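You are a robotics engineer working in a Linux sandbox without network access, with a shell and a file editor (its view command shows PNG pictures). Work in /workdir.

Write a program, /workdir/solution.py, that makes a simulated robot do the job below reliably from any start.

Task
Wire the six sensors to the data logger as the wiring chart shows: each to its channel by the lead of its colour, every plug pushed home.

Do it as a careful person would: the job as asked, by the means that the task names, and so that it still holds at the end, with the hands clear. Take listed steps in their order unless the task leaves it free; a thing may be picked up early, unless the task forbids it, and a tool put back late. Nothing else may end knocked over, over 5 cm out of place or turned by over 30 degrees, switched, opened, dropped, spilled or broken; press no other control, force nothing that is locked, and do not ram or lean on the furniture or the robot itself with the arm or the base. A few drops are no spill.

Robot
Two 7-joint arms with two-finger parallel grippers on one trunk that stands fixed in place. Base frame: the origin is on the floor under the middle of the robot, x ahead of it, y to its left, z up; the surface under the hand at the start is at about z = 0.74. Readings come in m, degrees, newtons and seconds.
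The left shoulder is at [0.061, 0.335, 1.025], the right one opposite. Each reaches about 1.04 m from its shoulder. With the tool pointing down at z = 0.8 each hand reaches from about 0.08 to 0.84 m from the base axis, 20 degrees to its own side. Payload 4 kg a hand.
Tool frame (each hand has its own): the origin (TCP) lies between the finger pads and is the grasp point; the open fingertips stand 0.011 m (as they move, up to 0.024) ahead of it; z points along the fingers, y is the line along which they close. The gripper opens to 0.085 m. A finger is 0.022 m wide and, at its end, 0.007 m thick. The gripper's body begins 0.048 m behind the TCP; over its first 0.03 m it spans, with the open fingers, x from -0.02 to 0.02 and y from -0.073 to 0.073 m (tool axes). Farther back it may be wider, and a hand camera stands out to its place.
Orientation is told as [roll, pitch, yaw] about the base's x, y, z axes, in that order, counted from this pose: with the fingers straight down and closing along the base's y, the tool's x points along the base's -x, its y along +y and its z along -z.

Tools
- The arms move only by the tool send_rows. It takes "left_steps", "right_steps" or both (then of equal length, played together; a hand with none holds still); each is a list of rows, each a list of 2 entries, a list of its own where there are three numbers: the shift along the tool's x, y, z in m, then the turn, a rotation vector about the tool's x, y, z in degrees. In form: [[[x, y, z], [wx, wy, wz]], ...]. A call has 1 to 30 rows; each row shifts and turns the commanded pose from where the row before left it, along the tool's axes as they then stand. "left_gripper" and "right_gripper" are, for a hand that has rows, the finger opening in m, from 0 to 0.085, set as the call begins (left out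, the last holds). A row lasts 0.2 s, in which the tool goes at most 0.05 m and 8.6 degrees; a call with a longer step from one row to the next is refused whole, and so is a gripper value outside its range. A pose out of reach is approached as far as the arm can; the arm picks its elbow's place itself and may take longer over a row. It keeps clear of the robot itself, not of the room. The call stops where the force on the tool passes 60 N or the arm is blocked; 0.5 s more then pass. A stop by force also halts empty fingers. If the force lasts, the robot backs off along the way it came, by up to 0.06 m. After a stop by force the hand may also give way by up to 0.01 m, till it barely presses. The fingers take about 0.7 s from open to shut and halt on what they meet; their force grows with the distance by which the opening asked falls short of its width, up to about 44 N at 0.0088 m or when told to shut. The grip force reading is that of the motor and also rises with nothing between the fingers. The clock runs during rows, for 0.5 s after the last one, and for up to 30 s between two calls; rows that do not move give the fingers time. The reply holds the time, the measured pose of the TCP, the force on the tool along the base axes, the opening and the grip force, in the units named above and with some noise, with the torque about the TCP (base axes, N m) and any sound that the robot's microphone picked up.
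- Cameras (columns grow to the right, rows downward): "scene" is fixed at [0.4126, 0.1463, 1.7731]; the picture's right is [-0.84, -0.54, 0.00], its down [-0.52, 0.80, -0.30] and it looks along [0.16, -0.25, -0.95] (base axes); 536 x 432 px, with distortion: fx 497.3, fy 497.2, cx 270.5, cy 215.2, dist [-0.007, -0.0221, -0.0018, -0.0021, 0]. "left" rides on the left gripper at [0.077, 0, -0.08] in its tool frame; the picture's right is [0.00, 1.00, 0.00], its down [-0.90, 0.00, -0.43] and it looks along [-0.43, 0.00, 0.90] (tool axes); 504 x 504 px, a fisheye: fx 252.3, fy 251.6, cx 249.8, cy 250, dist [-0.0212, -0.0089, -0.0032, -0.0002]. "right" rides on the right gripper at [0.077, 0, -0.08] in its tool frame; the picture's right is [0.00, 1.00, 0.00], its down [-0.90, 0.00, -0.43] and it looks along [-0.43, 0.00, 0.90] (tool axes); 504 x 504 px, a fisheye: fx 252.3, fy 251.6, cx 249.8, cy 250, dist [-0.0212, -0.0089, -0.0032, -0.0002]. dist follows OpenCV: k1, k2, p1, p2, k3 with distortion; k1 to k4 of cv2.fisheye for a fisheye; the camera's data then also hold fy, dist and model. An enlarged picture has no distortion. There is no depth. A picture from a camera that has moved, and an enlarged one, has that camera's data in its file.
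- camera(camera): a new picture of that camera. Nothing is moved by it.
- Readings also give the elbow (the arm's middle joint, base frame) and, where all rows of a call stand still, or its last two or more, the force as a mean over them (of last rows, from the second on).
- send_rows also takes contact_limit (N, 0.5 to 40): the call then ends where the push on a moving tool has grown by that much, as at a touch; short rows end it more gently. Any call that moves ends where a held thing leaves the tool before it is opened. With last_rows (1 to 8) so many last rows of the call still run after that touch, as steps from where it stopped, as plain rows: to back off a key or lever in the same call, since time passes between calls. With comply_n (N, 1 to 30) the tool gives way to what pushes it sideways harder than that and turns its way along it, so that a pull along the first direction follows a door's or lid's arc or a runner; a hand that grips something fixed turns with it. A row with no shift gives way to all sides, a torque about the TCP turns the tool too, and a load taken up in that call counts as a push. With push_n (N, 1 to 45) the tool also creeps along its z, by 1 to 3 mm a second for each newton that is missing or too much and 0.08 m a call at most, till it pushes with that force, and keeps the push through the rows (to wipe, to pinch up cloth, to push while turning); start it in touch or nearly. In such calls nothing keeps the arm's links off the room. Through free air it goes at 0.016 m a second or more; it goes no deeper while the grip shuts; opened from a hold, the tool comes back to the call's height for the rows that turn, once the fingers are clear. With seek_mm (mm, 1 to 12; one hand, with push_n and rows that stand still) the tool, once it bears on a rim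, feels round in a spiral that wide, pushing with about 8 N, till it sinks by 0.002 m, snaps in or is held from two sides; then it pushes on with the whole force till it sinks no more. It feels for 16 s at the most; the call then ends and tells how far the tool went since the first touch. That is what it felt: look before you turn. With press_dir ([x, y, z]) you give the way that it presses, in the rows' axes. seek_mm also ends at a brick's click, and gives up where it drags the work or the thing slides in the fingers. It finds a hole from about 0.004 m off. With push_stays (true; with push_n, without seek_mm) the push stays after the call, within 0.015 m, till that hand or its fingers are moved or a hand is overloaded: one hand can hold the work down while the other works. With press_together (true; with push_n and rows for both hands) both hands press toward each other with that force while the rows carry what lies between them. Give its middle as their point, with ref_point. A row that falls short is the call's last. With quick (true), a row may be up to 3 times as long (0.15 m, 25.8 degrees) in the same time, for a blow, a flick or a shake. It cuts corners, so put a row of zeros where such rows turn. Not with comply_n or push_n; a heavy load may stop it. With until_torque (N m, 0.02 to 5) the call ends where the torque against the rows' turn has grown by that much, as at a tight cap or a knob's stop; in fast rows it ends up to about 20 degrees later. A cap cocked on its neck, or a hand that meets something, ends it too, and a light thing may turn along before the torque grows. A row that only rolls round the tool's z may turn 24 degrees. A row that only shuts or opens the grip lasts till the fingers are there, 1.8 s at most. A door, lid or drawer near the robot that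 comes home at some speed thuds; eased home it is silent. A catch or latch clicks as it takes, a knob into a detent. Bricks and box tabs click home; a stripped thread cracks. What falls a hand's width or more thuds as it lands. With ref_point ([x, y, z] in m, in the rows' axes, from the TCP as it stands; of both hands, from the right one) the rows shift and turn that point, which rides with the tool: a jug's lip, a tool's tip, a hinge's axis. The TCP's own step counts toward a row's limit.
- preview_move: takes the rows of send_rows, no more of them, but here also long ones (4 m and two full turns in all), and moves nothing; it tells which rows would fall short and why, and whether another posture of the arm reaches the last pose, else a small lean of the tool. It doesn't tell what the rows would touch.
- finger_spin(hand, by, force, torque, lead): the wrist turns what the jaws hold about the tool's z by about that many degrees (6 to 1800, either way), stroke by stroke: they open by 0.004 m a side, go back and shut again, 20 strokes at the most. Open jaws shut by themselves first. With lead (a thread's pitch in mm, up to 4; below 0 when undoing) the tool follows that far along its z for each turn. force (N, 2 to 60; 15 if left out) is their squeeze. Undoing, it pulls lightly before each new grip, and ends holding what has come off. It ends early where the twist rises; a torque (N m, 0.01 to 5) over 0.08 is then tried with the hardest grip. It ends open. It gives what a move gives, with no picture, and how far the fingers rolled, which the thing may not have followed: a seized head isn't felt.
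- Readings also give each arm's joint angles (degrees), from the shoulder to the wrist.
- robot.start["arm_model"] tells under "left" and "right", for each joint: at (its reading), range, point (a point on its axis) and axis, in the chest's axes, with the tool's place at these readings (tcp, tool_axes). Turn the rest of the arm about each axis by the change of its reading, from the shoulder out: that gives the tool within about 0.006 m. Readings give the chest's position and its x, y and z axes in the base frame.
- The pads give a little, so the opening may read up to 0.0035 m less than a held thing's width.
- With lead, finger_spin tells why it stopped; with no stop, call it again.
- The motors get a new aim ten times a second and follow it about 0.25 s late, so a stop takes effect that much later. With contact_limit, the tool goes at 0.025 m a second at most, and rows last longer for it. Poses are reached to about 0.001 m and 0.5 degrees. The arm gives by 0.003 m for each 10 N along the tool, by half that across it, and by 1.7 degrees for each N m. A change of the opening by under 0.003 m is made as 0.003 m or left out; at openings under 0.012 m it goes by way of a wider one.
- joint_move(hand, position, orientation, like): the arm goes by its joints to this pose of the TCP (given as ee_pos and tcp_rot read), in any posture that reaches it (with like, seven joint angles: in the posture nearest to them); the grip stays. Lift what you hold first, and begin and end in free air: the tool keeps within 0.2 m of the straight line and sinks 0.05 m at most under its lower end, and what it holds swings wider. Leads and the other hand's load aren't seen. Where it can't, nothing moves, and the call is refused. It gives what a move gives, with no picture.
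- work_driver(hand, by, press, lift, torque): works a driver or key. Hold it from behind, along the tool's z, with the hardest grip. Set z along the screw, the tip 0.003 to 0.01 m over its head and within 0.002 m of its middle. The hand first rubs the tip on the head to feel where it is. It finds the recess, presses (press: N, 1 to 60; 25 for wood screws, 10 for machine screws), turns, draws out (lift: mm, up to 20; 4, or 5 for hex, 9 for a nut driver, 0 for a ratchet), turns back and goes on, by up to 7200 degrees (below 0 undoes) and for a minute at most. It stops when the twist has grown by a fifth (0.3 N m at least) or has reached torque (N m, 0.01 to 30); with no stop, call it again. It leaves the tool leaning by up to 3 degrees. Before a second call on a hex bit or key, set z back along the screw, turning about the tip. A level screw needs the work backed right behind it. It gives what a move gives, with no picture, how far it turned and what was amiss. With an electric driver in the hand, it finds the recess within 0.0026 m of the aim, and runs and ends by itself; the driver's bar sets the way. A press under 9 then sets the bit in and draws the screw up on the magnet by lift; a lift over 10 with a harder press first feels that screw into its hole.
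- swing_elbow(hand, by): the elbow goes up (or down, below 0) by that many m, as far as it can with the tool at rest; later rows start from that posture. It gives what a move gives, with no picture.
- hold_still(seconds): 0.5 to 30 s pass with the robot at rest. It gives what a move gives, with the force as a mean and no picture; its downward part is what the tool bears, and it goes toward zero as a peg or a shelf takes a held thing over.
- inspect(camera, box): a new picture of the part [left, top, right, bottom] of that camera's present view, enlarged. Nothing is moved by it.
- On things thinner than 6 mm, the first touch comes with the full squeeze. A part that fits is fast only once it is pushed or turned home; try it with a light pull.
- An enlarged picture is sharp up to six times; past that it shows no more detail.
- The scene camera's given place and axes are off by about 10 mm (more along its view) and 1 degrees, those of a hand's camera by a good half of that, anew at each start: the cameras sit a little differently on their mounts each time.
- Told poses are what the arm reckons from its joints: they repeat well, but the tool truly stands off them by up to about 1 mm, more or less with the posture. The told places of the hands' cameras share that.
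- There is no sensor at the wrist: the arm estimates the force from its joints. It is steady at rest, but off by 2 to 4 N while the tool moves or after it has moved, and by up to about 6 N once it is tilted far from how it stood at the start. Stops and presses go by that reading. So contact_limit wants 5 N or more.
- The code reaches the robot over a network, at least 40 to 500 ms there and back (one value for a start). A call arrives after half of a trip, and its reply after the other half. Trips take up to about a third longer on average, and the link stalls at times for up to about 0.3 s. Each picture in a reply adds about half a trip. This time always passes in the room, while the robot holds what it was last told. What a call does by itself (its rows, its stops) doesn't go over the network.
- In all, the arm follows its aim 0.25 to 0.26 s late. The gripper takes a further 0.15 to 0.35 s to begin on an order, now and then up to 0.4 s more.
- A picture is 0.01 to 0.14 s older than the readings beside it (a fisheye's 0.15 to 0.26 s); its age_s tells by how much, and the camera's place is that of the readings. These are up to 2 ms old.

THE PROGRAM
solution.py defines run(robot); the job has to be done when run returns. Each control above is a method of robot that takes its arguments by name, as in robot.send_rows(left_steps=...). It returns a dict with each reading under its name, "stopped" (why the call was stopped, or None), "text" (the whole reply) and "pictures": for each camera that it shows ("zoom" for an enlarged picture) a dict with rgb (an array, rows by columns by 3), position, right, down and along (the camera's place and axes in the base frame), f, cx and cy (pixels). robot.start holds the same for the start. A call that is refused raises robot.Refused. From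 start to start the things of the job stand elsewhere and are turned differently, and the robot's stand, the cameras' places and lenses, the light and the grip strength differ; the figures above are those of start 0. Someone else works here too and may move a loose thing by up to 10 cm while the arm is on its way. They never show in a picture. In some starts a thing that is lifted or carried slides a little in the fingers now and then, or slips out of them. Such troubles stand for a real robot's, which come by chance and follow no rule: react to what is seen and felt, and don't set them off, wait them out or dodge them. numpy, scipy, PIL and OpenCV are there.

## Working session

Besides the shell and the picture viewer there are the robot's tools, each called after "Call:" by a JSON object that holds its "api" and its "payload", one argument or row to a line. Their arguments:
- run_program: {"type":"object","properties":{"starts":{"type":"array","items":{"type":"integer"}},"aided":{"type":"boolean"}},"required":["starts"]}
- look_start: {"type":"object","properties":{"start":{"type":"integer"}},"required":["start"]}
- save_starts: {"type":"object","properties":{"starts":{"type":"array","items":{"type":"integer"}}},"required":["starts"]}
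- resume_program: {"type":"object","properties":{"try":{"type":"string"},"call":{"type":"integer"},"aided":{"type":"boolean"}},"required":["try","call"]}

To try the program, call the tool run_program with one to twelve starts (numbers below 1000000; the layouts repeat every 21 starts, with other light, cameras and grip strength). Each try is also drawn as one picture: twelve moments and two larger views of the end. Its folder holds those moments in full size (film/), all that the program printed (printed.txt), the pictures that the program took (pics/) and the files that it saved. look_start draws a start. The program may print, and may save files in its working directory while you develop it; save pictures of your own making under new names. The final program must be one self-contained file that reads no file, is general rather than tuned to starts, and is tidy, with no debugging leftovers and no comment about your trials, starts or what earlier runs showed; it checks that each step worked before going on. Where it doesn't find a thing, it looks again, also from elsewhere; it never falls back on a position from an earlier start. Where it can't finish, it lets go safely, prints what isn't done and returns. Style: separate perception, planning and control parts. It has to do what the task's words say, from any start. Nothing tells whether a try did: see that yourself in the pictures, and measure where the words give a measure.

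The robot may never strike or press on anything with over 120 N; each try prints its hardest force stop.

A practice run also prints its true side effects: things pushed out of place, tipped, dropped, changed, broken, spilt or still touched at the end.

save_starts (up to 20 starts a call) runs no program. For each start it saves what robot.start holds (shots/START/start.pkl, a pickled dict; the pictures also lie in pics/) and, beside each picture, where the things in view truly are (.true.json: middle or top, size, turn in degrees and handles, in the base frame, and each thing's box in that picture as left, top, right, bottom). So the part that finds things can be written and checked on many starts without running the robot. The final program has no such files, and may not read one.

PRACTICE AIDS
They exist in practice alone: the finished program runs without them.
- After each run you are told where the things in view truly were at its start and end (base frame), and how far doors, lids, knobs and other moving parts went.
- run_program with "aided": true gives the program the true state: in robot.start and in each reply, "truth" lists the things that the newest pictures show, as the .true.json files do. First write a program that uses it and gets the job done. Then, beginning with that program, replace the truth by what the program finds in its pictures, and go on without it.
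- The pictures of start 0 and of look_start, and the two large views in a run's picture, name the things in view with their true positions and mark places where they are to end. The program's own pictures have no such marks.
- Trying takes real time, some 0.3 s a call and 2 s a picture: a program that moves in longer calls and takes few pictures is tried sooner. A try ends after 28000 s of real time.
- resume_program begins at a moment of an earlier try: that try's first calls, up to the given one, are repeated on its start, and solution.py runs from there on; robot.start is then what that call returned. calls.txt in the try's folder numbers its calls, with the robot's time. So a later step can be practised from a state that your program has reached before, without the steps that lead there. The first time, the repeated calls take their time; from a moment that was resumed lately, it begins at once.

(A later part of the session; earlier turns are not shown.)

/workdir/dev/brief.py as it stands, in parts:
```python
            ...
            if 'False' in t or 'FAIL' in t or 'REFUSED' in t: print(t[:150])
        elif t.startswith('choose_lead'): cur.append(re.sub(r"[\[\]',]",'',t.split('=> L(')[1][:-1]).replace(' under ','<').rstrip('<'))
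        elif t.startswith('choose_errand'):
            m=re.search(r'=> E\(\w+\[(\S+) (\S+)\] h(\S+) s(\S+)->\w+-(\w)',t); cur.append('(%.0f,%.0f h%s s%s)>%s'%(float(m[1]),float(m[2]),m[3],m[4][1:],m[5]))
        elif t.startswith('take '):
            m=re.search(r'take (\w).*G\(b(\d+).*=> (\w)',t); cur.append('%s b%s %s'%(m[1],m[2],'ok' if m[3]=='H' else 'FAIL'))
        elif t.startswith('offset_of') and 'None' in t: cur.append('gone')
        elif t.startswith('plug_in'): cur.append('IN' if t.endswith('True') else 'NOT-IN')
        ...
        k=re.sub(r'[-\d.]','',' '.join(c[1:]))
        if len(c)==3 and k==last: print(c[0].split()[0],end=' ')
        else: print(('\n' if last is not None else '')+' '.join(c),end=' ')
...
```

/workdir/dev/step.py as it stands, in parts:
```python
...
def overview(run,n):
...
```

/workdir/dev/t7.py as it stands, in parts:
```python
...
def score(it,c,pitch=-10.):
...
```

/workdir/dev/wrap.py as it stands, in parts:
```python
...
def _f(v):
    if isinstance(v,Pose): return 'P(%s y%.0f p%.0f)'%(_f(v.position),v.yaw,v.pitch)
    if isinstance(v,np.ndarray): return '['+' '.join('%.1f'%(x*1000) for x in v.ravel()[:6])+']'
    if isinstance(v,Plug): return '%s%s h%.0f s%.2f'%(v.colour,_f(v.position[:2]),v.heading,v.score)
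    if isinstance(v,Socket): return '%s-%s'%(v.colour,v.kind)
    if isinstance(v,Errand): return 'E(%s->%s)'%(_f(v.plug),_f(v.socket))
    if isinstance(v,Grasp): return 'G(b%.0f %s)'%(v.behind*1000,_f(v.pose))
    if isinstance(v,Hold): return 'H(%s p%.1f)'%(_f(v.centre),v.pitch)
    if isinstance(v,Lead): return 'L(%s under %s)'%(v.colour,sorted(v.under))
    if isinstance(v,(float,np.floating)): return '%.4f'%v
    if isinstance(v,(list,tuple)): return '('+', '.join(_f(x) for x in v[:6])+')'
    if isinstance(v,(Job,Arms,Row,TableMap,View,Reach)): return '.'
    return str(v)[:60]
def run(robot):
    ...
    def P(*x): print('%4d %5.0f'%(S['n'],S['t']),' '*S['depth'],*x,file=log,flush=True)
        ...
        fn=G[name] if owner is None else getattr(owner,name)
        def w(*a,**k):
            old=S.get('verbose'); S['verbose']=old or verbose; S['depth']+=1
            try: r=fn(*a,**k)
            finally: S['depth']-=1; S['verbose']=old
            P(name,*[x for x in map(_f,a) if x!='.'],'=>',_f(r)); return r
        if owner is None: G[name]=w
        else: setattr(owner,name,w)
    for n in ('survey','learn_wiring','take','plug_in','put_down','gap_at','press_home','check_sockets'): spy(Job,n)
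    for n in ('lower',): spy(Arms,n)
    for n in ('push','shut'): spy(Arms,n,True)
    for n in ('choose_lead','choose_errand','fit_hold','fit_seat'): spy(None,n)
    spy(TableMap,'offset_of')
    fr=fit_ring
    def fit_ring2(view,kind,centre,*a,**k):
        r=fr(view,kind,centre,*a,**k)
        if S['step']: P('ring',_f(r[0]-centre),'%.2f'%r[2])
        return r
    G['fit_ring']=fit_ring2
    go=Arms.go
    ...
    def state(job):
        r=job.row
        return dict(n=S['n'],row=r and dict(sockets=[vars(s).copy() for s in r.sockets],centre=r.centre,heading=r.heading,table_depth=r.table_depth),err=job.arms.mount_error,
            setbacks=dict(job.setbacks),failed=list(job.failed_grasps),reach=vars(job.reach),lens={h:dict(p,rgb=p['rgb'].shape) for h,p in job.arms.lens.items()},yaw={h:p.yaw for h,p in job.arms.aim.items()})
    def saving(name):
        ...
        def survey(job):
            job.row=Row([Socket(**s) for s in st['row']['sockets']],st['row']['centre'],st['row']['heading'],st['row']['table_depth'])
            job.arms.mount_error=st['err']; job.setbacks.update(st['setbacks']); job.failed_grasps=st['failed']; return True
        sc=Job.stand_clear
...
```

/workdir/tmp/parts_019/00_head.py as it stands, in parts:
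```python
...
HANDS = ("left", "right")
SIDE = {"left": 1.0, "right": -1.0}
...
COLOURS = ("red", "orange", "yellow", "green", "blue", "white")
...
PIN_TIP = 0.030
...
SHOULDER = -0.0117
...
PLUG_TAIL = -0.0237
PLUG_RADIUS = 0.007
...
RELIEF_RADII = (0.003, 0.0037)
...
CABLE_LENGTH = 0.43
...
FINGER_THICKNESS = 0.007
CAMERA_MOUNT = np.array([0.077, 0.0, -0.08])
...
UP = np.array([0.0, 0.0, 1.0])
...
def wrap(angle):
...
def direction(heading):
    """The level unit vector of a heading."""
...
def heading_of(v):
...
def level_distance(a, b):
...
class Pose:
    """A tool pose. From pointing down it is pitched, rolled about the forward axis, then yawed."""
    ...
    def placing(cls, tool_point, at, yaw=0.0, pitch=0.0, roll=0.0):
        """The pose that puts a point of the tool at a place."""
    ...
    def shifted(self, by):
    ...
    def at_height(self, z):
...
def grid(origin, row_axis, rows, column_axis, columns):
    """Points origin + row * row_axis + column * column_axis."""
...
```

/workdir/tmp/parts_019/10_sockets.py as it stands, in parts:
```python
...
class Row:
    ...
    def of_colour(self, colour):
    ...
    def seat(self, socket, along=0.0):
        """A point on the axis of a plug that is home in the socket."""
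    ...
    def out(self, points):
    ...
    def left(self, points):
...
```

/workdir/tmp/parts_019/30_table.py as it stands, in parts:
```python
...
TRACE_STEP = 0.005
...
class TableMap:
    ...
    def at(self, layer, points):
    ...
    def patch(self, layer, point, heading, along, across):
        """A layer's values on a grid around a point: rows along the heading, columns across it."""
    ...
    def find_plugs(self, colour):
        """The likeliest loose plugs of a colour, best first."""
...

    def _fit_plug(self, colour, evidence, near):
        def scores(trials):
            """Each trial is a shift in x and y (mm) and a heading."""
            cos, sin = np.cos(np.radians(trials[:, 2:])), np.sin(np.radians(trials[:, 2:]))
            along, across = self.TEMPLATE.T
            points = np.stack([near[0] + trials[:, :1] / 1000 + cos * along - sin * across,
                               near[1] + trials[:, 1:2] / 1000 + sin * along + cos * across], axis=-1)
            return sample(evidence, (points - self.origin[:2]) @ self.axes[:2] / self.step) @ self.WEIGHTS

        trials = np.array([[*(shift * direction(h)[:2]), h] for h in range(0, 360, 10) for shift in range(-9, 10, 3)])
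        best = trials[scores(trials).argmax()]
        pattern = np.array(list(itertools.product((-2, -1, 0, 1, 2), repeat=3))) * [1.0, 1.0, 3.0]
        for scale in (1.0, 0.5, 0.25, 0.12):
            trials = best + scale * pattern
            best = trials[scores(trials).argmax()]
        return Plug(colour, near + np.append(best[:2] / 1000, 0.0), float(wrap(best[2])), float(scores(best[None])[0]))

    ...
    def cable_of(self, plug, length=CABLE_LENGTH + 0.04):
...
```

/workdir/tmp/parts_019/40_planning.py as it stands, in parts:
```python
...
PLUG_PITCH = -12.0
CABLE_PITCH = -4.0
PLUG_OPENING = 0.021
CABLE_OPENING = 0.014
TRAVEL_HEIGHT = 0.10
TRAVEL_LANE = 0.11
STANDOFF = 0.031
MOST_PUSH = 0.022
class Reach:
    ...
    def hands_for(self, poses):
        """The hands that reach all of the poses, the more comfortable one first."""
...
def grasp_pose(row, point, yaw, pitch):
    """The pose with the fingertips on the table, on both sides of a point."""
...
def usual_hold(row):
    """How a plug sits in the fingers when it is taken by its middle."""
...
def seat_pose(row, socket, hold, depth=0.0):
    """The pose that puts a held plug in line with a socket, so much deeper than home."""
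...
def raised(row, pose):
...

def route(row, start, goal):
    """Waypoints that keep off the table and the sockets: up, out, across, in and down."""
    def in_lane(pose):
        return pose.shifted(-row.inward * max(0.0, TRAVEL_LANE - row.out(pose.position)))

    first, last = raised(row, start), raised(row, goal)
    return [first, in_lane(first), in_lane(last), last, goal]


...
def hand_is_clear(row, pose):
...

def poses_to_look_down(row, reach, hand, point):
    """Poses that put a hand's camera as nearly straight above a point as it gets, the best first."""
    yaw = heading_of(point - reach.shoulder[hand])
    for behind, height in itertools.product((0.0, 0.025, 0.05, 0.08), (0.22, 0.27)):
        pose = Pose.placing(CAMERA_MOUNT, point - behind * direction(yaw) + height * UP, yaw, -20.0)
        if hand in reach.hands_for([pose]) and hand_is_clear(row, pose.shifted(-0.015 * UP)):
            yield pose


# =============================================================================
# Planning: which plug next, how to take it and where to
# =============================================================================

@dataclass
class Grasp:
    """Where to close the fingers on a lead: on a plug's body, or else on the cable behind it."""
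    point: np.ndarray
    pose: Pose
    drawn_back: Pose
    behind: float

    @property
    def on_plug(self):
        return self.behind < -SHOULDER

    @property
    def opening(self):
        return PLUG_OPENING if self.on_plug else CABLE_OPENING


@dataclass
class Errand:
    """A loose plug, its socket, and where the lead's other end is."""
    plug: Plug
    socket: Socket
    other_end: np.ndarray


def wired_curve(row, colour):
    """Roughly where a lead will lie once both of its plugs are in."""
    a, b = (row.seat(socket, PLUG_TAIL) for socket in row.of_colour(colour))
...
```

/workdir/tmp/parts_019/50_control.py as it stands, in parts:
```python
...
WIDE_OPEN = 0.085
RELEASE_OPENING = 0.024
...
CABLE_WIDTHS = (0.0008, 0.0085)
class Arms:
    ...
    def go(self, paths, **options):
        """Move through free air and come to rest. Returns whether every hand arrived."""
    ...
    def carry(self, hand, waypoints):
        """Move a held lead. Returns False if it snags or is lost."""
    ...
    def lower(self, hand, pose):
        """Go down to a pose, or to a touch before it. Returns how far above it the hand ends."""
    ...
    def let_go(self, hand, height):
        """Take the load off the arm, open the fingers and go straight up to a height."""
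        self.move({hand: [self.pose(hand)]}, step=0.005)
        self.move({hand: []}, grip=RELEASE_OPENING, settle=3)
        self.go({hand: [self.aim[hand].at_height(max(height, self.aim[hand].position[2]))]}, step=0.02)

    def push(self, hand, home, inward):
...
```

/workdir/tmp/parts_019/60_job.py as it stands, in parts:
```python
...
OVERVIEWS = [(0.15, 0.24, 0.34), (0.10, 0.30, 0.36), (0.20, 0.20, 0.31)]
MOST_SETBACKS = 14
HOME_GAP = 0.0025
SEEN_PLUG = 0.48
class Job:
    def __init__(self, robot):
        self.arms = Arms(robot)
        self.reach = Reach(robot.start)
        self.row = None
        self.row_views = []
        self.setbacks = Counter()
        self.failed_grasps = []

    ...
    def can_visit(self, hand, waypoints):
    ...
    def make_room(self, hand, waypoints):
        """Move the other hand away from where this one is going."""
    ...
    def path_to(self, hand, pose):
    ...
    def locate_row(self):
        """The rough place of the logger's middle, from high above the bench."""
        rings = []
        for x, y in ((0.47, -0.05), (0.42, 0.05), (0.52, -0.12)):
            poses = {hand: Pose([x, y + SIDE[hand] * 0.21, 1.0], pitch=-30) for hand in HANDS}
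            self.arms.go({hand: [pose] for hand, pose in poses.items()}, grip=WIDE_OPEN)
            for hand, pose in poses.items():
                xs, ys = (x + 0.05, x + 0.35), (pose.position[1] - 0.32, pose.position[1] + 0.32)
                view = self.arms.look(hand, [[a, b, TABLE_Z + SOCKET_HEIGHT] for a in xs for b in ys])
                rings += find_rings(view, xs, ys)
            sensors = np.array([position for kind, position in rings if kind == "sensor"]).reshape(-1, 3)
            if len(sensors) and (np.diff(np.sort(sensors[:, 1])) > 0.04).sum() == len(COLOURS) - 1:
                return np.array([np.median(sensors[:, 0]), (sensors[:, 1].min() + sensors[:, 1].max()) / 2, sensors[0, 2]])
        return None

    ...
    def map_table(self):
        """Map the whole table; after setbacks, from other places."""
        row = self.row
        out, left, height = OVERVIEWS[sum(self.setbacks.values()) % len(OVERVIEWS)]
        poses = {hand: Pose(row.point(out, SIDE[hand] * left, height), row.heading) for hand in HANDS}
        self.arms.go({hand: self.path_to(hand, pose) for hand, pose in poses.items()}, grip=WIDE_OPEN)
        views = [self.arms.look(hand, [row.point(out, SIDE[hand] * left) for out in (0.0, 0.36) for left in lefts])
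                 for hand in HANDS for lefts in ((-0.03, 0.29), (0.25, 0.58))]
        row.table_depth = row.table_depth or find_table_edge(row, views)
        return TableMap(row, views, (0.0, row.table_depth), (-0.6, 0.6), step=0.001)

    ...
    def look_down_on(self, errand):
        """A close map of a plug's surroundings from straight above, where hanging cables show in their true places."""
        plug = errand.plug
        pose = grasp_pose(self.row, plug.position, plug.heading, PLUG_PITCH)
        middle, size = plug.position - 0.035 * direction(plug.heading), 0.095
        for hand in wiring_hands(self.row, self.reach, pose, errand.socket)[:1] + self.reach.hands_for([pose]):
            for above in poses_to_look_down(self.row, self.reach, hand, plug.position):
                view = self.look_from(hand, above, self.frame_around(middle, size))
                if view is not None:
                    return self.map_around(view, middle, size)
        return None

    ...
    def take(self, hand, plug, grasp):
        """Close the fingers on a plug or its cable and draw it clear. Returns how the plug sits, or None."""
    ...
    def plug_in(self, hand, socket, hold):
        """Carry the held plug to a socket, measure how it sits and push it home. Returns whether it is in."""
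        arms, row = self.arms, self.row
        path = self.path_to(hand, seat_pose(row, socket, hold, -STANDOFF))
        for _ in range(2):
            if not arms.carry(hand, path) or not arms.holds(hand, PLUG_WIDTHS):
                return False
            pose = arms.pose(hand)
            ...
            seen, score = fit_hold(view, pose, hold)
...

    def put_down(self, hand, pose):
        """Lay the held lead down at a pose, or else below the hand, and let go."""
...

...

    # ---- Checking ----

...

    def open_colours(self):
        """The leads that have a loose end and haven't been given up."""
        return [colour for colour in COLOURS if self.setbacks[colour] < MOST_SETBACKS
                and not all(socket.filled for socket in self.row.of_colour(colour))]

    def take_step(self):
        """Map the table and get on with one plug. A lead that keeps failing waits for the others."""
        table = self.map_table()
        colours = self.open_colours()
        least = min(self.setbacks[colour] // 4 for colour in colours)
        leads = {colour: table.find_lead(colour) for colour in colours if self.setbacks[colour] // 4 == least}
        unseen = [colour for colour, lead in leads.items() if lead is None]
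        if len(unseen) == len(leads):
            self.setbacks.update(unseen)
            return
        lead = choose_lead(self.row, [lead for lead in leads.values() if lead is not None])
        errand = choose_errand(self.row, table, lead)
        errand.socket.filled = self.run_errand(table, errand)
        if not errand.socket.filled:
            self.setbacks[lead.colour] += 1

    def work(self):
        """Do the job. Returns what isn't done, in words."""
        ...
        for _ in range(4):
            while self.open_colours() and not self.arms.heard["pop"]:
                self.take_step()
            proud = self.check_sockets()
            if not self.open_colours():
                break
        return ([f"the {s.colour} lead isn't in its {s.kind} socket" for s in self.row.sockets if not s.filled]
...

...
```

```bash
cd /workdir && python - <<'E'
p='parts/40_planning.py'
s=open(p).read()
head=s[:s.index('def poses_to_look_down')]
head=head.replace('''def route(row, start, goal):
    """Waypoints that keep off the table and the sockets: up, out, across, in and down."""
    def in_lane(pose):
        return pose.shifted(-row.inward * max(0.0, TRAVEL_LANE - row.out(pose.position)))

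    first, last = raised(row, start), raised(row, goal)
    return [first, in_lane(first), in_lane(last), last, goal]
''','''def in_lane(row, pose):
    """A pose moved into the lane that runs along the row, above the plugs that are in."""
    return raised(row, pose).shifted(row.inward * (row.out(pose.position) - TRAVEL_LANE))


def route(row, start, goal):
    """Waypoints that keep off the table and the sockets: up, out, across, in and down."""
    first, last = (in_lane(row, pose) if row.out(pose.position) < TRAVEL_LANE else raised(row, pose) for pose in (start, goal))
    return [raised(row, start), first, last, raised(row, goal), goal]


def wiring_route(row, start, goal):
    """Waypoints for a plug on its way to a socket: along the lane, so that its cable doesn't sweep the loose leads."""
    return [raised(row, start)] + route(row, in_lane(row, start), goal)
''')
tail='''def poses_to_look_down(row, reach, hand, point):
    """Poses that put a hand's camera straight above a point, the best first."""
    for height, turn in itertools.product((0.23, 0.29), (0.0, 45.0, -45.0, 90.0, -90.0)):
        pose = Pose.placing(CAMERA_MOUNT, point + height * UP, row.heading + SIDE[hand] * turn)
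        if hand in reach.hands_for([pose]) and hand_is_clear(row, pose.shifted(-0.015 * UP)):
            yield pose


# =============================================================================
# Planning: which plug next
# =============================================================================
# A wired lead hangs in an arc before its sockets. A loose lead that got under such an arc would snag on it,
# so plugs that lie in an arc's way are first laid out of it, and the leads are ordered to need little of that.

COVERED_WITHIN = 0.025
LAID_CLEAR_BY = 0.055


@dataclass
class Errand:
    """A loose plug that is to go into a socket, or else out of the way of the leads of some colours."""
    plug: Plug
    other_end: np.ndarray
    socket: Socket = None
    gives_way_to: tuple = ()


def outside_arc(row, colour, points):
    """How far points lie outside the arc that a lead will hang in once it is wired (below 0: inside)."""
    a, b = (row.seat(socket, PLUG_TAIL) for socket in row.of_colour(colour)[::-1])
    t = np.linspace(0.0, 1.0, 80)[:, None]
    arcs = [a + (b - a) * t * t * (3 - 2 * t) - row.inward * depth * 4 * t * (1 - t) for depth in np.arange(0.04, 0.24, 0.01)]
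    arc = min(arcs, key=lambda arc: abs(level_distance(arc[1:], arc[:-1]).sum() + 0.02 - CABLE_LENGTH))
    inside = row.out(points) < np.interp(row.left(points), row.left(arc), row.out(arc), left=0.0, right=0.0)
    return level_distance(points[..., None, :], arc).min(axis=-1) * np.where(inside, -1.0, 1.0)


def other_end_of(row, lead, plug):
    """Where a lead's cable ends, on the far side from one of its plugs."""
    ends = [other.position + PLUG_TAIL * direction(other.heading) for other in lead.plugs if other is not plug]
    return (ends + [row.seat(socket, PLUG_TAIL) for socket in row.of_colour(lead.colour) if socket.filled])[0]


def best_orders(row, leads):
    """For each lead, the least troublesome order that begins with it: (trouble, order, plugs that it would cover)."""
    covered, trouble = {}, {}
    for first, later in itertools.permutations(leads, 2):
        covered[first, later] = {plug for plug in later.plugs if outside_arc(row, first.colour, plug.position) < COVERED_WITHIN}
        way = [row.left(thing.position) for thing in first.plugs + row.of_colour(first.colour)]
        swept = any(min(way) < row.left(plug.position) < max(way) for plug in later.plugs)
        trouble[first, later] = 0.15 * swept + 3.0 * (later.colour in first.under) + 4.0 * (len(later.plugs) < len(first.plugs))

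    def total(order):
        pairs = list(itertools.combinations(order, 2))
        return len(set().union(*(covered[pair] for pair in pairs))) + sum(trouble[pair] for pair in pairs)

    for first in leads:
        order = min((order for order in itertools.permutations(leads) if order[0] is first), key=total)
        yield total(order), order, set().union(*(covered[first, later] for later in order[1:]))


def wiring_errands(row, lead):
    """Each way to put one of a lead's plugs in, with a cost for dragging, crossing or covering the other one."""
    sockets = sorted(row.of_colour(lead.colour), key=lambda socket: socket.filled)
    if len(lead.plugs) == 1:
        yield 0.0, Errand(lead.plugs[0], other_end_of(row, lead, lead.plugs[0]), sockets[0])
        return
    for plug, (socket, other_socket) in itertools.product(lead.plugs, (sockets, sockets[::-1])):
        other_end = other_end_of(row, lead, plug)
        side = np.sign(row.left(plug.position) - row.left(other_end))
        spread = side * (row.left(socket.position) - row.left(other_socket.position))
        drag = max(0.0, level_distance(row.seat(socket, PLUG_TAIL), other_end) - 0.36) / 0.04
        crossing = 0.0 if spread > 0 else 1.5 if spread > -0.25 else 10.0
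        covering = 2.0 * (side * (row.left(socket.position) - row.left(other_end)) < 0.04)
        yield drag + crossing + covering, Errand(plug, other_end, socket)


def possible_errands(row, reach, table, leads):
    """Everything that could be done next, each with a cost."""
    blocked = {plug: not any(grasp.on_plug for grasp in free_grasps(row, table, plug)) for lead in leads for plug in lead.plugs}
    for trouble, order, in_the_way in best_orders(row, leads):
        for place, lead in enumerate(order):
            earlier = tuple(other.colour for other in order[:place])
            for plug in [plug for plug in lead.plugs if plug in in_the_way]:
                yield (trouble + 0.1 * blocked[plug] + 0.2 * len(lead.under),
                       Errand(plug, other_end_of(row, lead, plug), gives_way_to=earlier))
        options = []
        for cost, errand in wiring_errands(row, order[0]):
            pose = grasp_pose(row, errand.plug.position, errand.plug.heading, PLUG_PITCH)
            options.append((cost + 0.8 * blocked[errand.plug] + 0.5 * (not wiring_hands(row, reach, pose, errand.socket)), errand))
        least = min(cost for cost, _ in options)
        yield from ((trouble + 3.0 * len(in_the_way) + cost - least, errand) for cost, errand in options)


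def choose_errand(row, reach, table, leads, tried):
    """The best errand. One that was tried before costs more, above all if the plug still lies where it did."""
    def penalty(errand):
        return sum(2.0 if level_distance(errand.plug.position, old.plug.position) < 0.015 else 0.05 for old in tried
                   if old.plug.colour == errand.plug.colour and old.socket is errand.socket)

    return min(possible_errands(row, reach, table, leads), key=lambda option: option[0] + penalty(option[1]))[1]


# =============================================================================
# Planning: how to take a plug, and where to lay it
# =============================================================================

@dataclass
class Grasp:
    """Where to close the fingers on a lead: on a plug's body, or else on the cable behind it."""
    point: np.ndarray
    pose: Pose
    drawn_back: Pose
    behind: float
    backwards: bool

    @property
    def on_plug(self):
        return self.behind < -SHOULDER

    @property
    def opening(self):
        return PLUG_OPENING if self.on_plug else CABLE_OPENING


def fingers_have_room(table, colour, grasp):
    """Whether nothing but the lead itself lies under or between the fingers."""
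    half_width = grasp.opening / 2 + FINGER_THICKNESS + 0.002
    along, across = np.arange(-0.017, 0.0131, 0.001), np.arange(-half_width, half_width + 0.0001, 0.001)
    own, others = (table.patch(layer, grasp.point, grasp.pose.yaw, along, across) > 0.5
                   for layer in (table.shares[colour], table.others[colour]))
    beside = np.abs(across) > (PLUG_RADIUS if grasp.on_plug else RELIEF_RADII[1]) + 0.0025
    short_of_collar = (along < grasp.behind + 0.006)[:, None]
    return ((own & beside) | (others & (beside | short_of_collar))).sum() < 12


def grasps_along(row, table, plug):
    """The places where the hand can get at a plug or its cable, the best first.

    A plug that points away from the row may be beyond the wrist's turn, and can also be taken backwards.
    """
    places = []
    if plug.score > 0.6:
        places += [(plug.position - behind * direction(plug.heading), plug.heading, behind, PLUG_PITCH) for behind in (0.002, 0.008)]
    cable = table.cable_of(plug, 0.1)
    for i in range(1, len(cable) - 2):
        if table.at(table.shares[plug.colour], cable[i - 1:i + 2]).min() > 0.4:
            places.append((cable[i], heading_of(cable[max(0, i - 2)] - cable[i + 2]), i * TRACE_STEP - PLUG_TAIL, CABLE_PITCH))
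    for point, heading, behind, pitch in places:
        for backwards in (False, True) if abs(wrap(heading - row.heading)) > 100.0 else (False,):
            pose = grasp_pose(row, point, wrap(heading + 180.0 * backwards), pitch)
            drawn_back = pose.shifted(0.008 * UP - (behind + PIN_TIP) * direction(heading))
            if not hand_is_clear(row, drawn_back):
                drawn_back = pose.shifted(0.008 * UP - PIN_TIP * row.inward)
            if hand_is_clear(row, pose):
                yield Grasp(point, pose, drawn_back, behind, backwards)


def free_grasps(row, table, plug):
    return (grasp for grasp in grasps_along(row, table, plug) if fingers_have_room(table, plug.colour, grasp))


def wiring_hands(row, reach, pose, socket):
    """The hands that can take a plug at a pose and push it home."""
    hold = usual_hold(row)
    return reach.hands_for([pose, *wiring_route(row, pose, seat_pose(row, socket, hold, -STANDOFF)),
                            seat_pose(row, socket, hold, MOST_PUSH)])


def room_for(table, plug):
    """How far each place on the table is from whatever stays there when a plug is lifted."""
    stays = table.shares[plug.colour] > 0.4
    lifted = np.vstack([plug.position + np.outer([0.01, 0.0, -0.01], direction(plug.heading)), table.cable_of(plug, 0.2)])
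    stays[stays] = level_distance(table.points[stays][:, None], lifted).min(axis=1) > 0.012
    return ndimage.distance_transform_edt(~(stays | (table.others[plug.colour] > 0.4) | ~table.seen)) * table.step


def landing(row, reach, table, errand, hand, grasp, near):
    """Waypoints that lay the errand's plug on a free spot near a point, as the errand needs. None if there is none."""
    spots = grid(row.point(0.0, 0.0, PLUG_RADIUS), -row.inward, np.arange(0.09, row.table_depth - 0.07, 0.01),
                 row.leftward, np.arange(-0.5, 0.501, 0.01)).reshape(-1, 3)
    cost = level_distance(spots, near) + 6.0 * np.maximum(level_distance(spots, errand.other_end) - 0.33, 0.0)
    if errand.socket is not None:
        cost += 0.3 * np.abs(row.left(spots) - row.left(errand.socket.position))
    for colour in errand.gives_way_to:
        cost += 5.0 * np.maximum(LAID_CLEAR_BY - outside_arc(row, colour, spots), 0.0)
    spots, cost, turns = np.repeat(spots, 3, axis=0), np.repeat(cost, 3), np.tile([0.0, -25.0, 25.0], len(spots))
    headings = row.heading + turns + (np.copysign(85.0, wrap(errand.plug.heading - row.heading)) if grasp.backwards
                                      else np.clip(140.0 * (row.left(spots) - row.left(errand.other_end)), -45.0, 45.0))
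    lengthwise = spots[:, None] + direction(headings)[:, None] * np.arange(-0.025, 0.026, 0.01)[:, None]
    room = table.at(room_for(table, errand.plug), lengthwise).min(axis=1)
    cost += 12.0 * np.maximum(0.028 - room, 0.0) + 3.0 * np.maximum(0.04 - room, 0.0) + 0.001 * np.abs(turns)
    for i in np.argsort(cost):
        ahead = direction(headings[i])
        pose = grasp_pose(row, spots[i] - grasp.behind * ahead, wrap(headings[i] + 180.0 * grasp.backwards), grasp.pose.pitch)
        # A plug is laid with a forward stroke, which straightens its cable; a cable the other way, for its plug.
        stroke = min(0.08, row.table_depth - 0.03 - row.out(spots[i])) if grasp.on_plug else -0.03
        waypoints = [pose.shifted(0.025 * UP - stroke * ahead), pose.shifted(0.001 * UP)]
        lying = grasp_pose(row, spots[i], headings[i], PLUG_PITCH)
        if (hand in reach.hands_for([raised(row, waypoints[0]), pose])
                and (errand.socket is None or wiring_hands(row, reach, lying, errand.socket))):
            return waypoints
    return None


def possible_moves(row, reach, table, errand, grasps):
    """Ways to get on with an errand, the best first, as (hand, grasp, landing or None to wire the plug)."""
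    for grasp in grasps:
        if errand.socket is not None and grasp.on_plug and not grasp.backwards:
            yield from ((hand, grasp, None) for hand in wiring_hands(row, reach, grasp.pose, errand.socket))
        for hand in reach.hands_for([grasp.pose, raised(row, grasp.pose)]):
            waypoints = landing(row, reach, table, errand, hand, grasp, errand.plug.position)
            if waypoints is not None:
                yield hand, grasp, waypoints
'''
open(p,'w').write(head+tail)

p='parts/50_control.py'
s=open(p).read()
s=s.replace('''        """Take the load off the arm, open the fingers and go straight up to a height."""
        self.move({hand: [self.pose(hand)]}, step=0.005)
        self.move({hand: []}, grip=RELEASE_OPENING, settle=3)
        self.go({hand: [self.aim[hand].at_height(max(height, self.aim[hand].position[2]))]}, step=0.02)
''','''        """Take the load off the arm, open the fingers and go straight up. If a cable hangs on, go back and work it off."""
        start = self.pose(hand)
        top = start.at_height(max(height, start.position[2]))
        for opening, turn in ((RELEASE_OPENING, 0.0), (0.05, 0.0), (CABLE_OPENING, 40.0), (CABLE_OPENING, -40.0)):
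            self.move({hand: [start]}, step=0.005)
            self.move({hand: []}, grip=opening, settle=3)
            if self.carry(hand, [replace(top, yaw=top.yaw + turn)]):
                break
''')
open(p,'w').write(s)

p='parts/60_job.py'
s=open(p).read()
s=s.replace("MOST_SETBACKS = 14\n","MOST_STEPS = 70\nMOST_BLIND_LOOKS = 6\n")
s=s.replace('''        self.setbacks = Counter()
''','''        self.steps = 0
        self.blind_looks = 0
        self.tried = []
''')
s=s.replace('''"""Map the whole table; after setbacks, from other places."""''','''"""Map the whole table, each time from other places."""''')
s=s.replace("OVERVIEWS[sum(self.setbacks.values()) % len(OVERVIEWS)]","OVERVIEWS[self.steps % len(OVERVIEWS)]")
s=s.replace("for hand, pose in poses.items()}, grip=WIDE_OPEN)\n        views","for hand, pose in poses.items()})\n        views")
s=s.replace('''        for hand in wiring_hands(self.row, self.reach, pose, errand.socket)[:1] + self.reach.hands_for([pose]):
            for above in poses_to_look_down(self.row, self.reach, hand, plug.position):
''','''        hands = [] if errand.socket is None else wiring_hands(self.row, self.reach, pose, errand.socket)
        for hand in dict.fromkeys(hands + self.reach.hands_for([pose]) + list(HANDS)):
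            for above in poses_to_look_down(self.row, self.reach, hand, plug.position - 0.015 * direction(plug.heading)):
''')
s=s.replace("middle, size = plug.position - 0.035 * direction(plug.heading), 0.095","middle, size = plug.position - 0.03 * direction(plug.heading), 0.085")
s=s.replace("path = self.path_to(hand, seat_pose(row, socket, hold, -STANDOFF))","path = wiring_route(row, arms.aim[hand], seat_pose(row, socket, hold, -STANDOFF))")
a=s.index('    def put_down'); b=s.index('    # ---- Checking')
s=s[:a]+'''    def put_down(self, hand, waypoints):
        """Lay the held lead down along a landing's waypoints, or else below the hand, and let go."""
        arms, row = self.arms, self.row
        if arms.opening(hand) > CABLE_WIDTHS[0]:
            if waypoints is None or not arms.carry(hand, self.path_to(hand, waypoints[0])):
                here = arms.aim[hand]
                waypoints = [grasp_pose(row, here.at_height(row.table_z + PLUG_RADIUS).position, here.yaw, here.pitch)]
            arms.lower(hand, waypoints[-1])
        arms.let_go(hand, row.table_z + TRAVEL_HEIGHT)

    def choose_move(self, table, close, errand):
        """The best move for an errand that the arm can make, with the other hand out of its way. None if there is none."""
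        row, plug = self.row, errand.plug
        crowded = itertools.islice(grasps_along(row, close, plug), 2)
        grasps = (grasp for grasp in itertools.chain(free_grasps(row, close, plug), crowded)
                  if sum(level_distance(grasp.point, point) < 0.004 for point in self.failed_grasps) < 1 + grasp.on_plug)
        for hand, grasp, waypoints in itertools.islice(possible_moves(row, self.reach, table, errand, grasps), 18):
            onward = (wiring_route(row, grasp.drawn_back, seat_pose(row, errand.socket, usual_hold(row), MOST_PUSH))
                      if waypoints is None else route(row, grasp.drawn_back, waypoints[0]) + waypoints)
            path = self.path_to(hand, grasp.pose) + onward
            if self.can_visit(hand, path) and self.make_room(hand, path):
                return hand, grasp, waypoints
        return None

    def run_errand(self, table, errand):
        """Wire the errand's plug, or else lay it where the errand needs it. Returns whether it is wired."""
        close = self.look_down_on(errand)
        if close is None:
            return False
        errand = replace(errand, plug=close.find_again(errand.plug))
        move = self.choose_move(table, close, errand)
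        if move is None:
            return False
        hand, grasp, waypoints = move
        hold = self.take(hand, errand.plug, grasp)
        if hold is None:
            self.failed_grasps.append(grasp.point)
            return False
        if waypoints is None:
            if self.plug_in(hand, errand.socket, hold):
                return True
            waypoints = landing(self.row, self.reach, table, errand, hand, grasp, self.arms.aim[hand].position)
        self.put_down(hand, waypoints)
        return False

'''+s[b:]
a=s.index('    def open_colours'); b=s.index('    def work')
s=s[:a]+'''    def open_colours(self):
        return [colour for colour in COLOURS if not all(socket.filled for socket in self.row.of_colour(colour))]

    def can_go_on(self):
        return self.open_colours() and self.steps < MOST_STEPS and self.blind_looks < MOST_BLIND_LOOKS

    def take_step(self):
        """Map the table and get on with one plug."""
        table = self.map_table()
        self.steps += 1
        leads = [lead for lead in map(table.find_lead, self.open_colours()) if lead is not None]
        self.blind_looks = 0 if leads else self.blind_looks + 1
        if leads:
            errand = choose_errand(self.row, self.reach, table, leads, self.tried)
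            if self.run_errand(table, errand):
                errand.socket.filled = True
            else:
                self.tried.append(errand)

'''+s[b:]
s=s.replace('''            while self.open_colours() and not self.arms.heard["pop"]:''','''            while self.can_go_on() and not self.arms.heard["pop"]:''')
s=s.replace('''            if not self.open_colours():
                break''','''            if not self.can_go_on():
                break''')
open(p,'w').write(s)

p='parts/30_table.py'
s=open(p).read()
s=s.replace('''    def _fit_plug(self''','''    def find_again(self, plug):
        """A plug of an earlier map as this one shows it, or else as it was, with no score."""
        near = [other for other in self.find_plugs(plug.colour) if level_distance(other.position, plug.position) < 0.025]
        return min(near, key=lambda other: level_distance(other.position, plug.position), default=replace(plug, score=0.0))

    def _fit_plug(self''')
open(p,'w').write(s)

p='dev/wrap.py'
s=open(p).read()
s=s.replace("return 'E(%s->%s)'%(_f(v.plug),_f(v.socket))","return 'E(%s->%s)'%(_f(v.plug),_f(v.socket) if v.socket else 'x-park '+''.join(c[0] for c in v.gives_way_to))")
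s=s.replace("for n in ('choose_lead','choose_errand'","for n in ('choose_errand'")
s=s.replace("setbacks=dict(job.setbacks),","steps=job.steps,")
s=s.replace("job.setbacks.update(st['setbacks']); ","job.steps=st.get('steps',0); ")
s=s.replace("for n in ('lower',)","for n in ('lower','let_go')")
s=s.replace("'put_down','gap_at'","'put_down','choose_move','gap_at'")
open(p,'w').write(s)

p='dev/brief.py'
s=open(p).read()
a=s.index("        elif t.startswith('choose_lead')"); b=s.index("        elif t.startswith('take ')")
s=s[:a]+'''        elif t.startswith('choose_errand'):
            m=re.search(r'=> E\\((\\w+)\\[(\\S+) (\\S+)\\] h(\\S+) s(\\S+)->\\w+-(park \\w*|\\w)',t); cur.append('%s(%.0f,%.0f h%s s%s)>%s'%(m[1][0].upper(),float(m[2]),float(m[3]),m[4],m[5][1:],m[6]))
            u=' '.join(c[0].upper()+'<'+''.join(x[0] for x in re.findall(r"'(\\w+)'",us)) for c,us in re.findall(r'L\\((\\w+) under \\[([^\\]]+)\\]',t))
            if u: cur.append('{'+u+'}')
'''+s[b:]
s=s.replace("""cur.append('lay'+re.sub(r'\\.\\d','',t.split('=>')[0].split(' ',2)[2]).replace('P([','(').replace(']',''))""","""cur.append('lay'+re.sub(r'\\.\\d| \\S+\\]| p-.*','',t.split('=>')[0].split('P([')[-1]).join('()'))""")
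s=s.replace("if len(c)==3 and k==last","if len(c)<=3 and k==last")
open(p,'w').write(s)
E
python dev/build.py dev/wrap.py && cat > dev/t9.py <<'E'
from step import *
import time
for a in sys.argv[1:]:
    run,n=a.split(':'); m,row,reach,views,st=overview(run,int(n))
    L=[l for l in map(m.find_lead,[c for c in COLOURS if not all(s.filled for s in row.of_colour(c))]) if l]
    t=time.time()
    print(a,[(l.colour,sorted(l.under)) for l in L])
    for tr,o,w in sorted(best_orders(row,L),key=lambda x:x[0]): print('  %.2f'%tr,''.join(l.colour[0] for l in o),[p.colour[0] for p in w])
    e=choose_errand(row,reach,m,L,[]); t1=time.time()
    mv=next(possible_moves(row,reach,m,e,free_grasps(row,m,e.plug)),None)
    print('  ',e.plug.colour,row.out(e.plug.position).round(3),row.left(e.plug.position).round(3),e.socket and e.socket.kind,e.gives_way_to,mv[0],mv[2] and [(row.out(p.position).round(3),row.left(p.position).round(3),round(p.yaw)) for p in mv[2]],round(t1-t,1),round(time.time()-t1,1))
E
cd dev; python t9.py 019_start0:1 019_start3:1 019_start10:1 019_start15:1 | sed 's/np.float64//g'
```

```text
019_start0:1 [('red', ['orange']), ('orange', []), ('yellow', []), ('green', []), ('blue', []), ('white', [])]
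  6.90 orbwyg ['y', 'b', 'y', 'b']
  6.90 yorbwg ['w', 'w']
  7.05 bowgry ['o', 'o', 'r', 'y']
  7.20 gyborw ['o', 'r', 'w', 'r']
  8.05 worygb ['b', 'o', 'y', 'y']
  9.75 ryobwg ['g', 'g']
   blue 0.125 -0.272 None ('orange', 'red') right [((0.275), (-0.284), 9), ((0.196), (-0.271), 9)] 0.2 0.1
019_start3:1 [('red', ['white']), ('orange', []), ('yellow', []), ('green', []), ('blue', []), ('white', [])]
  5.90 owrygb ['b', 'b']
  6.90 yobwgr ['w', 'r', 'w']
  6.90 bowryg ['y', 'y', 'o', 'o']
  7.05 goybwr ['r', 'w', 'r', 'w']
  7.05 wroygb ['b', 'y', 'b', 'o']
  9.75 roybwg ['g', 'w', 'g', 'w']
   blue 0.095 -0.308 None ('orange', 'white', 'red', 'yellow', 'green') right [((0.254), (-0.323), -11), ((0.176), (-0.339), -11)] 0.2 0.1
019_start10:1 [('red', []), ('orange', []), ('yellow', []), ('green', []), ('blue', []), ('white', [])]
  3.75 ryobwg ['w', 'w', 'g']
  3.90 obwryg ['y', 'y']
  4.90 yrobwg ['r', 'w', 'w']
  4.90 gryobw ['r', 'w', 'w', 'r']
  5.90 bowryg ['y', 'y', 'o', 'o']
  6.05 wroygb ['y', 'y', 'o', 'b']
   white 0.093 0.145 None ('red', 'yellow', 'orange', 'blue') left [((0.276), (0.232), 6), ((0.196), (0.239), 6)] 0.2 0.1
019_start15:1 [('red', []), ('orange', []), ('yellow', []), ('green', []), ('blue', []), ('white', ['green'])]
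  5.90 ryogbw ['g', 'w', 'g', 'w']
  5.90 gryobw ['r', 'r', 'w', 'w']
  6.05 yrogbw ['w', 'w']
  6.90 orygbw ['b', 'y']
  8.20 bogryw ['o', 'o', 'r', 'y']
  8.90 wroygb ['b', 'y', 'y']
   green 0.094 0.319 None ('red', 'yellow', 'orange') left [((0.243), (0.338), 15), ((0.166), (0.358), 15)] 0.2 0.1
```

Call:
{"api": "run_program", "payload": {
  "starts": [0,15,1,6]
}}

```text
start 0: the program ran to its end; ended at 1146 s after 581 calls; force stops 0; side effects: none; picture: runs/020_start0/film.png
truly, at the start (base frame, m): red lead middle [0.478, -0.126, 0.744]; red plug middle [0.589, -0.053, 0.747], turned -68.0 degrees; red plug middle [0.605, -0.112, 0.747], turned -73.0 degrees; green lead middle [0.493, 0.236, 0.743]; green plug middle [0.623, 0.239, 0.747], turned -102.0 degrees; green plug middle [0.611, 0.181, 0.747], turned -102.0 degrees; yellow lead middle [0.494, -0.316, 0.743]; yellow plug middle [0.623, -0.295, 0.747], turned -94.0 degrees; yellow plug middle [0.618, -0.356, 0.747], turned -94.0 degrees; blue lead middle [0.487, -0.488, 0.743]; blue plug middle [0.583, -0.401, 0.747], turned -61.0 degrees; blue plug middle [0.612, -0.453, 0.747], turned -61.0 degrees; white lead middle [0.417, 0.069, 0.743]; white plug middle [0.547, 0.07, 0.747], turned -103.0 degrees; white plug middle [0.534, 0.011, 0.747], turned -103.0 degrees; orange lead middle [0.495, -0.19, 0.744]
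truly, at the end (base frame, m): red lead middle [0.603, 0.08, 0.764]; red plug middle [0.688, 0.25, 0.785], turned -89.0 degrees; red plug middle [0.688, -0.069, 0.785], turned -91.0 degrees; green lead middle [0.599, 0.018, 0.767]; green plug middle [0.687, 0.16, 0.785], turned -90.0 degrees; green plug middle [0.688, -0.15, 0.785], turned -90.0 degrees; yellow lead middle [0.569, 0.0, 0.758]; yellow plug middle [0.687, 0.07, 0.785], turned -89.0 degrees; yellow plug middle [0.687, -0.03, 0.785], turned -90.0 degrees; blue lead middle [0.575, -0.22, 0.764]; blue plug middle [0.688, -0.11, 0.785], turned -90.0 degrees; blue plug middle [0.688, -0.33, 0.786], turned -91.0 degrees; white lead middle [0.59, -0.325, 0.763]; white plug middle [0.688, -0.419, 0.785], turned -91.0 degrees; white plug middle [0.687, -0.23, 0.784], turned -89.0 degrees; orange lead middle [0.599, -0.348, 0.763]
All six sensors are wired, with every plug home.

start 15: the program ran to its end; ended at 1712 s after 1026 calls; force stops 0; side effects: none; picture: runs/020_start15/film.png
truly, at the start (base frame, m): red lead middle [0.473, -0.057, 0.743]; red plug middle [0.603, -0.054, 0.747], turned -102.0 degrees; red plug middle [0.591, -0.113, 0.747], turned -102.0 degrees; green lead middle [0.501, 0.116, 0.744]; green plug middle [0.613, 0.19, 0.747], turned -66.0 degrees; green plug middle [0.624, 0.135, 0.747], turned -65.0 degrees; yellow lead middle [0.441, -0.248, 0.743]; yellow plug middle [0.567, -0.279, 0.747], turned -117.0 degrees; yellow plug middle [0.54, -0.332, 0.747], turned -117.0 degrees; blue lead middle [0.475, -0.405, 0.743]; blue plug middle [0.603, -0.429, 0.747], turned -114.0 degrees; blue plug middle [0.578, -0.484, 0.747], turned -114.0 degrees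; white lead middle [0.505, 0.052, 0.744]; white plug middle [0.631, 0.084, 0.747], turned -85.0 degrees; white plug middle [0.633, 0.027, 0.747], turned -90.0 degrees; orange lead middle [0.456, -0.145, 0.743]
truly, at the end (base frame, m): red lead middle [0.597, 0.09, 0.765]; red plug middle [0.687, 0.25, 0.784], turned -88.0 degrees; red plug middle [0.688, -0.069, 0.785], turned -91.0 degrees; green lead middle [0.633, -0.016, 0.776]; green plug middle [0.688, 0.16, 0.785], turned -88.0 degrees; green plug middle [0.683, -0.046, 0.749], turned -28.0 degrees; yellow lead middle [0.566, 0.019, 0.757]; yellow plug middle [0.688, 0.07, 0.784], turned -89.0 degrees; yellow plug middle [0.688, -0.03, 0.784], turned -90.0 degrees; blue lead middle [0.575, -0.219, 0.763]; blue plug middle [0.688, -0.11, 0.785], turned -90.0 degrees; blue plug middle [0.688, -0.33, 0.785], turned -91.0 degrees; white lead middle [0.634, -0.254, 0.782]; white plug middle [0.687, -0.418, 0.785], turned -92.0 degrees; white plug middle [0.688, -0.229, 0.785], turned 89.0 degrees; orange lead middle [0.599, -0.351, 0.761]
Not done: the green lead isn't in its channel socket; the white lead isn't in its sensor socket

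start 1: the program ran to its end; ended at 1371 s after 759 calls; force stops 0; side effects: none; picture: runs/020_start1/film.png
truly, at the start (base frame, m): red lead middle [0.371, -0.01, 0.743]; red plug middle [0.49, 0.041, 0.747], turned -80.0 degrees; red plug middle [0.5, -0.018, 0.747], turned -80.0 degrees; green lead middle [0.295, 0.124, 0.742]; green plug middle [0.418, 0.166, 0.747], turned -79.0 degrees; green plug middle [0.423, 0.108, 0.747], turned -87.0 degrees; yellow lead middle [0.339, -0.24, 0.743]; yellow plug middle [0.466, -0.212, 0.747], turned -91.0 degrees; yellow plug middle [0.465, -0.272, 0.747], turned -91.0 degrees; blue lead middle [0.318, -0.437, 0.743]; blue plug middle [0.428, -0.369, 0.747], turned -71.0 degrees; blue plug middle [0.448, -0.425, 0.747], turned -71.0 degrees; white lead middle [0.399, 0.145, 0.743]; white plug middle [0.522, 0.176, 0.747], turned -91.0 degrees; white plug middle [0.53, 0.115, 0.747], turned -91.0 degrees; orange lead middle [0.428, -0.098, 0.743]
truly, at the end (base frame, m): red lead middle [0.5, 0.139, 0.761]; red plug middle [0.588, 0.3, 0.785], turned -89.0 degrees; red plug middle [0.588, -0.02, 0.785], turned -90.0 degrees; green lead middle [0.502, 0.042, 0.763]; green plug middle [0.588, -0.1, 0.785], turned 89.0 degrees; green plug middle [0.588, 0.21, 0.785], turned 91.0 degrees; yellow lead middle [0.466, 0.077, 0.761]; yellow plug middle [0.588, 0.12, 0.785], turned -90.0 degrees; yellow plug middle [0.588, 0.02, 0.785], turned -90.0 degrees; blue lead middle [0.478, -0.157, 0.76]; blue plug middle [0.587, -0.06, 0.783], turned -90.0 degrees; blue plug middle [0.588, -0.279, 0.785], turned -91.0 degrees; white lead middle [0.491, -0.258, 0.763]; white plug middle [0.588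, -0.369, 0.785], turned -92.0 degrees; white plug middle [0.588, -0.18, 0.785], turned -89.0 degrees; orange lead middle [0.499, -0.302, 0.762]
Not done: the blue plug isn't fully home in its channel socket

start 6: the program ran to its end; ended at 1408 s after 751 calls; force stops 0; side effects: none; picture: runs/020_start6/film.png
truly, at the start (base frame, m): red lead middle [0.49, 0.005, 0.743]; red plug middle [0.613, 0.047, 0.747], turned -85.0 degrees; red plug middle [0.619, -0.013, 0.747], turned -85.0 degrees; green lead middle [0.488, 0.329, 0.743]; green plug middle [0.617, 0.348, 0.747], turned -95.0 degrees; green plug middle [0.612, 0.288, 0.747], turned -95.0 degrees; yellow lead middle [0.421, -0.129, 0.744]; yellow plug middle [0.544, -0.088, 0.747], turned -84.0 degrees; yellow plug middle [0.55, -0.145, 0.747], turned -90.0 degrees; blue lead middle [0.419, -0.207, 0.743]; blue plug middle [0.548, -0.225, 0.747], turned -105.0 degrees; blue plug middle [0.525, -0.28, 0.747], turned -112.0 degrees; white lead middle [0.469, 0.142, 0.743]; white plug middle [0.577, 0.215, 0.747], turned -69.0 degrees; white plug middle [0.598, 0.159, 0.747], turned -69.0 degrees; orange lead middle [0.526, -0.117, 0.744]
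truly, at the end (base frame, m): red lead middle [0.599, 0.19, 0.763]; red plug middle [0.687, 0.35, 0.785], turned -89.0 degrees; red plug middle [0.688, 0.03, 0.786], turned -90.0 degrees; green lead middle [0.594, 0.108, 0.771]; green plug middle [0.688, 0.26, 0.786], turned -90.0 degrees; green plug middle [0.687, -0.05, 0.785], turned -91.0 degrees; yellow lead middle [0.565, 0.118, 0.761]; yellow plug middle [0.687, 0.17, 0.785], turned -89.0 degrees; yellow plug middle [0.687, 0.07, 0.785], turned -90.0 degrees; blue lead middle [0.575, -0.122, 0.761]; blue plug middle [0.686, -0.01, 0.785], turned -89.0 degrees; blue plug middle [0.688, -0.23, 0.785], turned -91.0 degrees; white lead middle [0.582, -0.201, 0.777]; white plug middle [0.687, -0.319, 0.785], turned -91.0 degrees; white plug middle [0.688, -0.13, 0.785], turned 90.0 degrees; orange lead middle [0.597, -0.248, 0.766]
All six sensors are wired, with every plug home.
```

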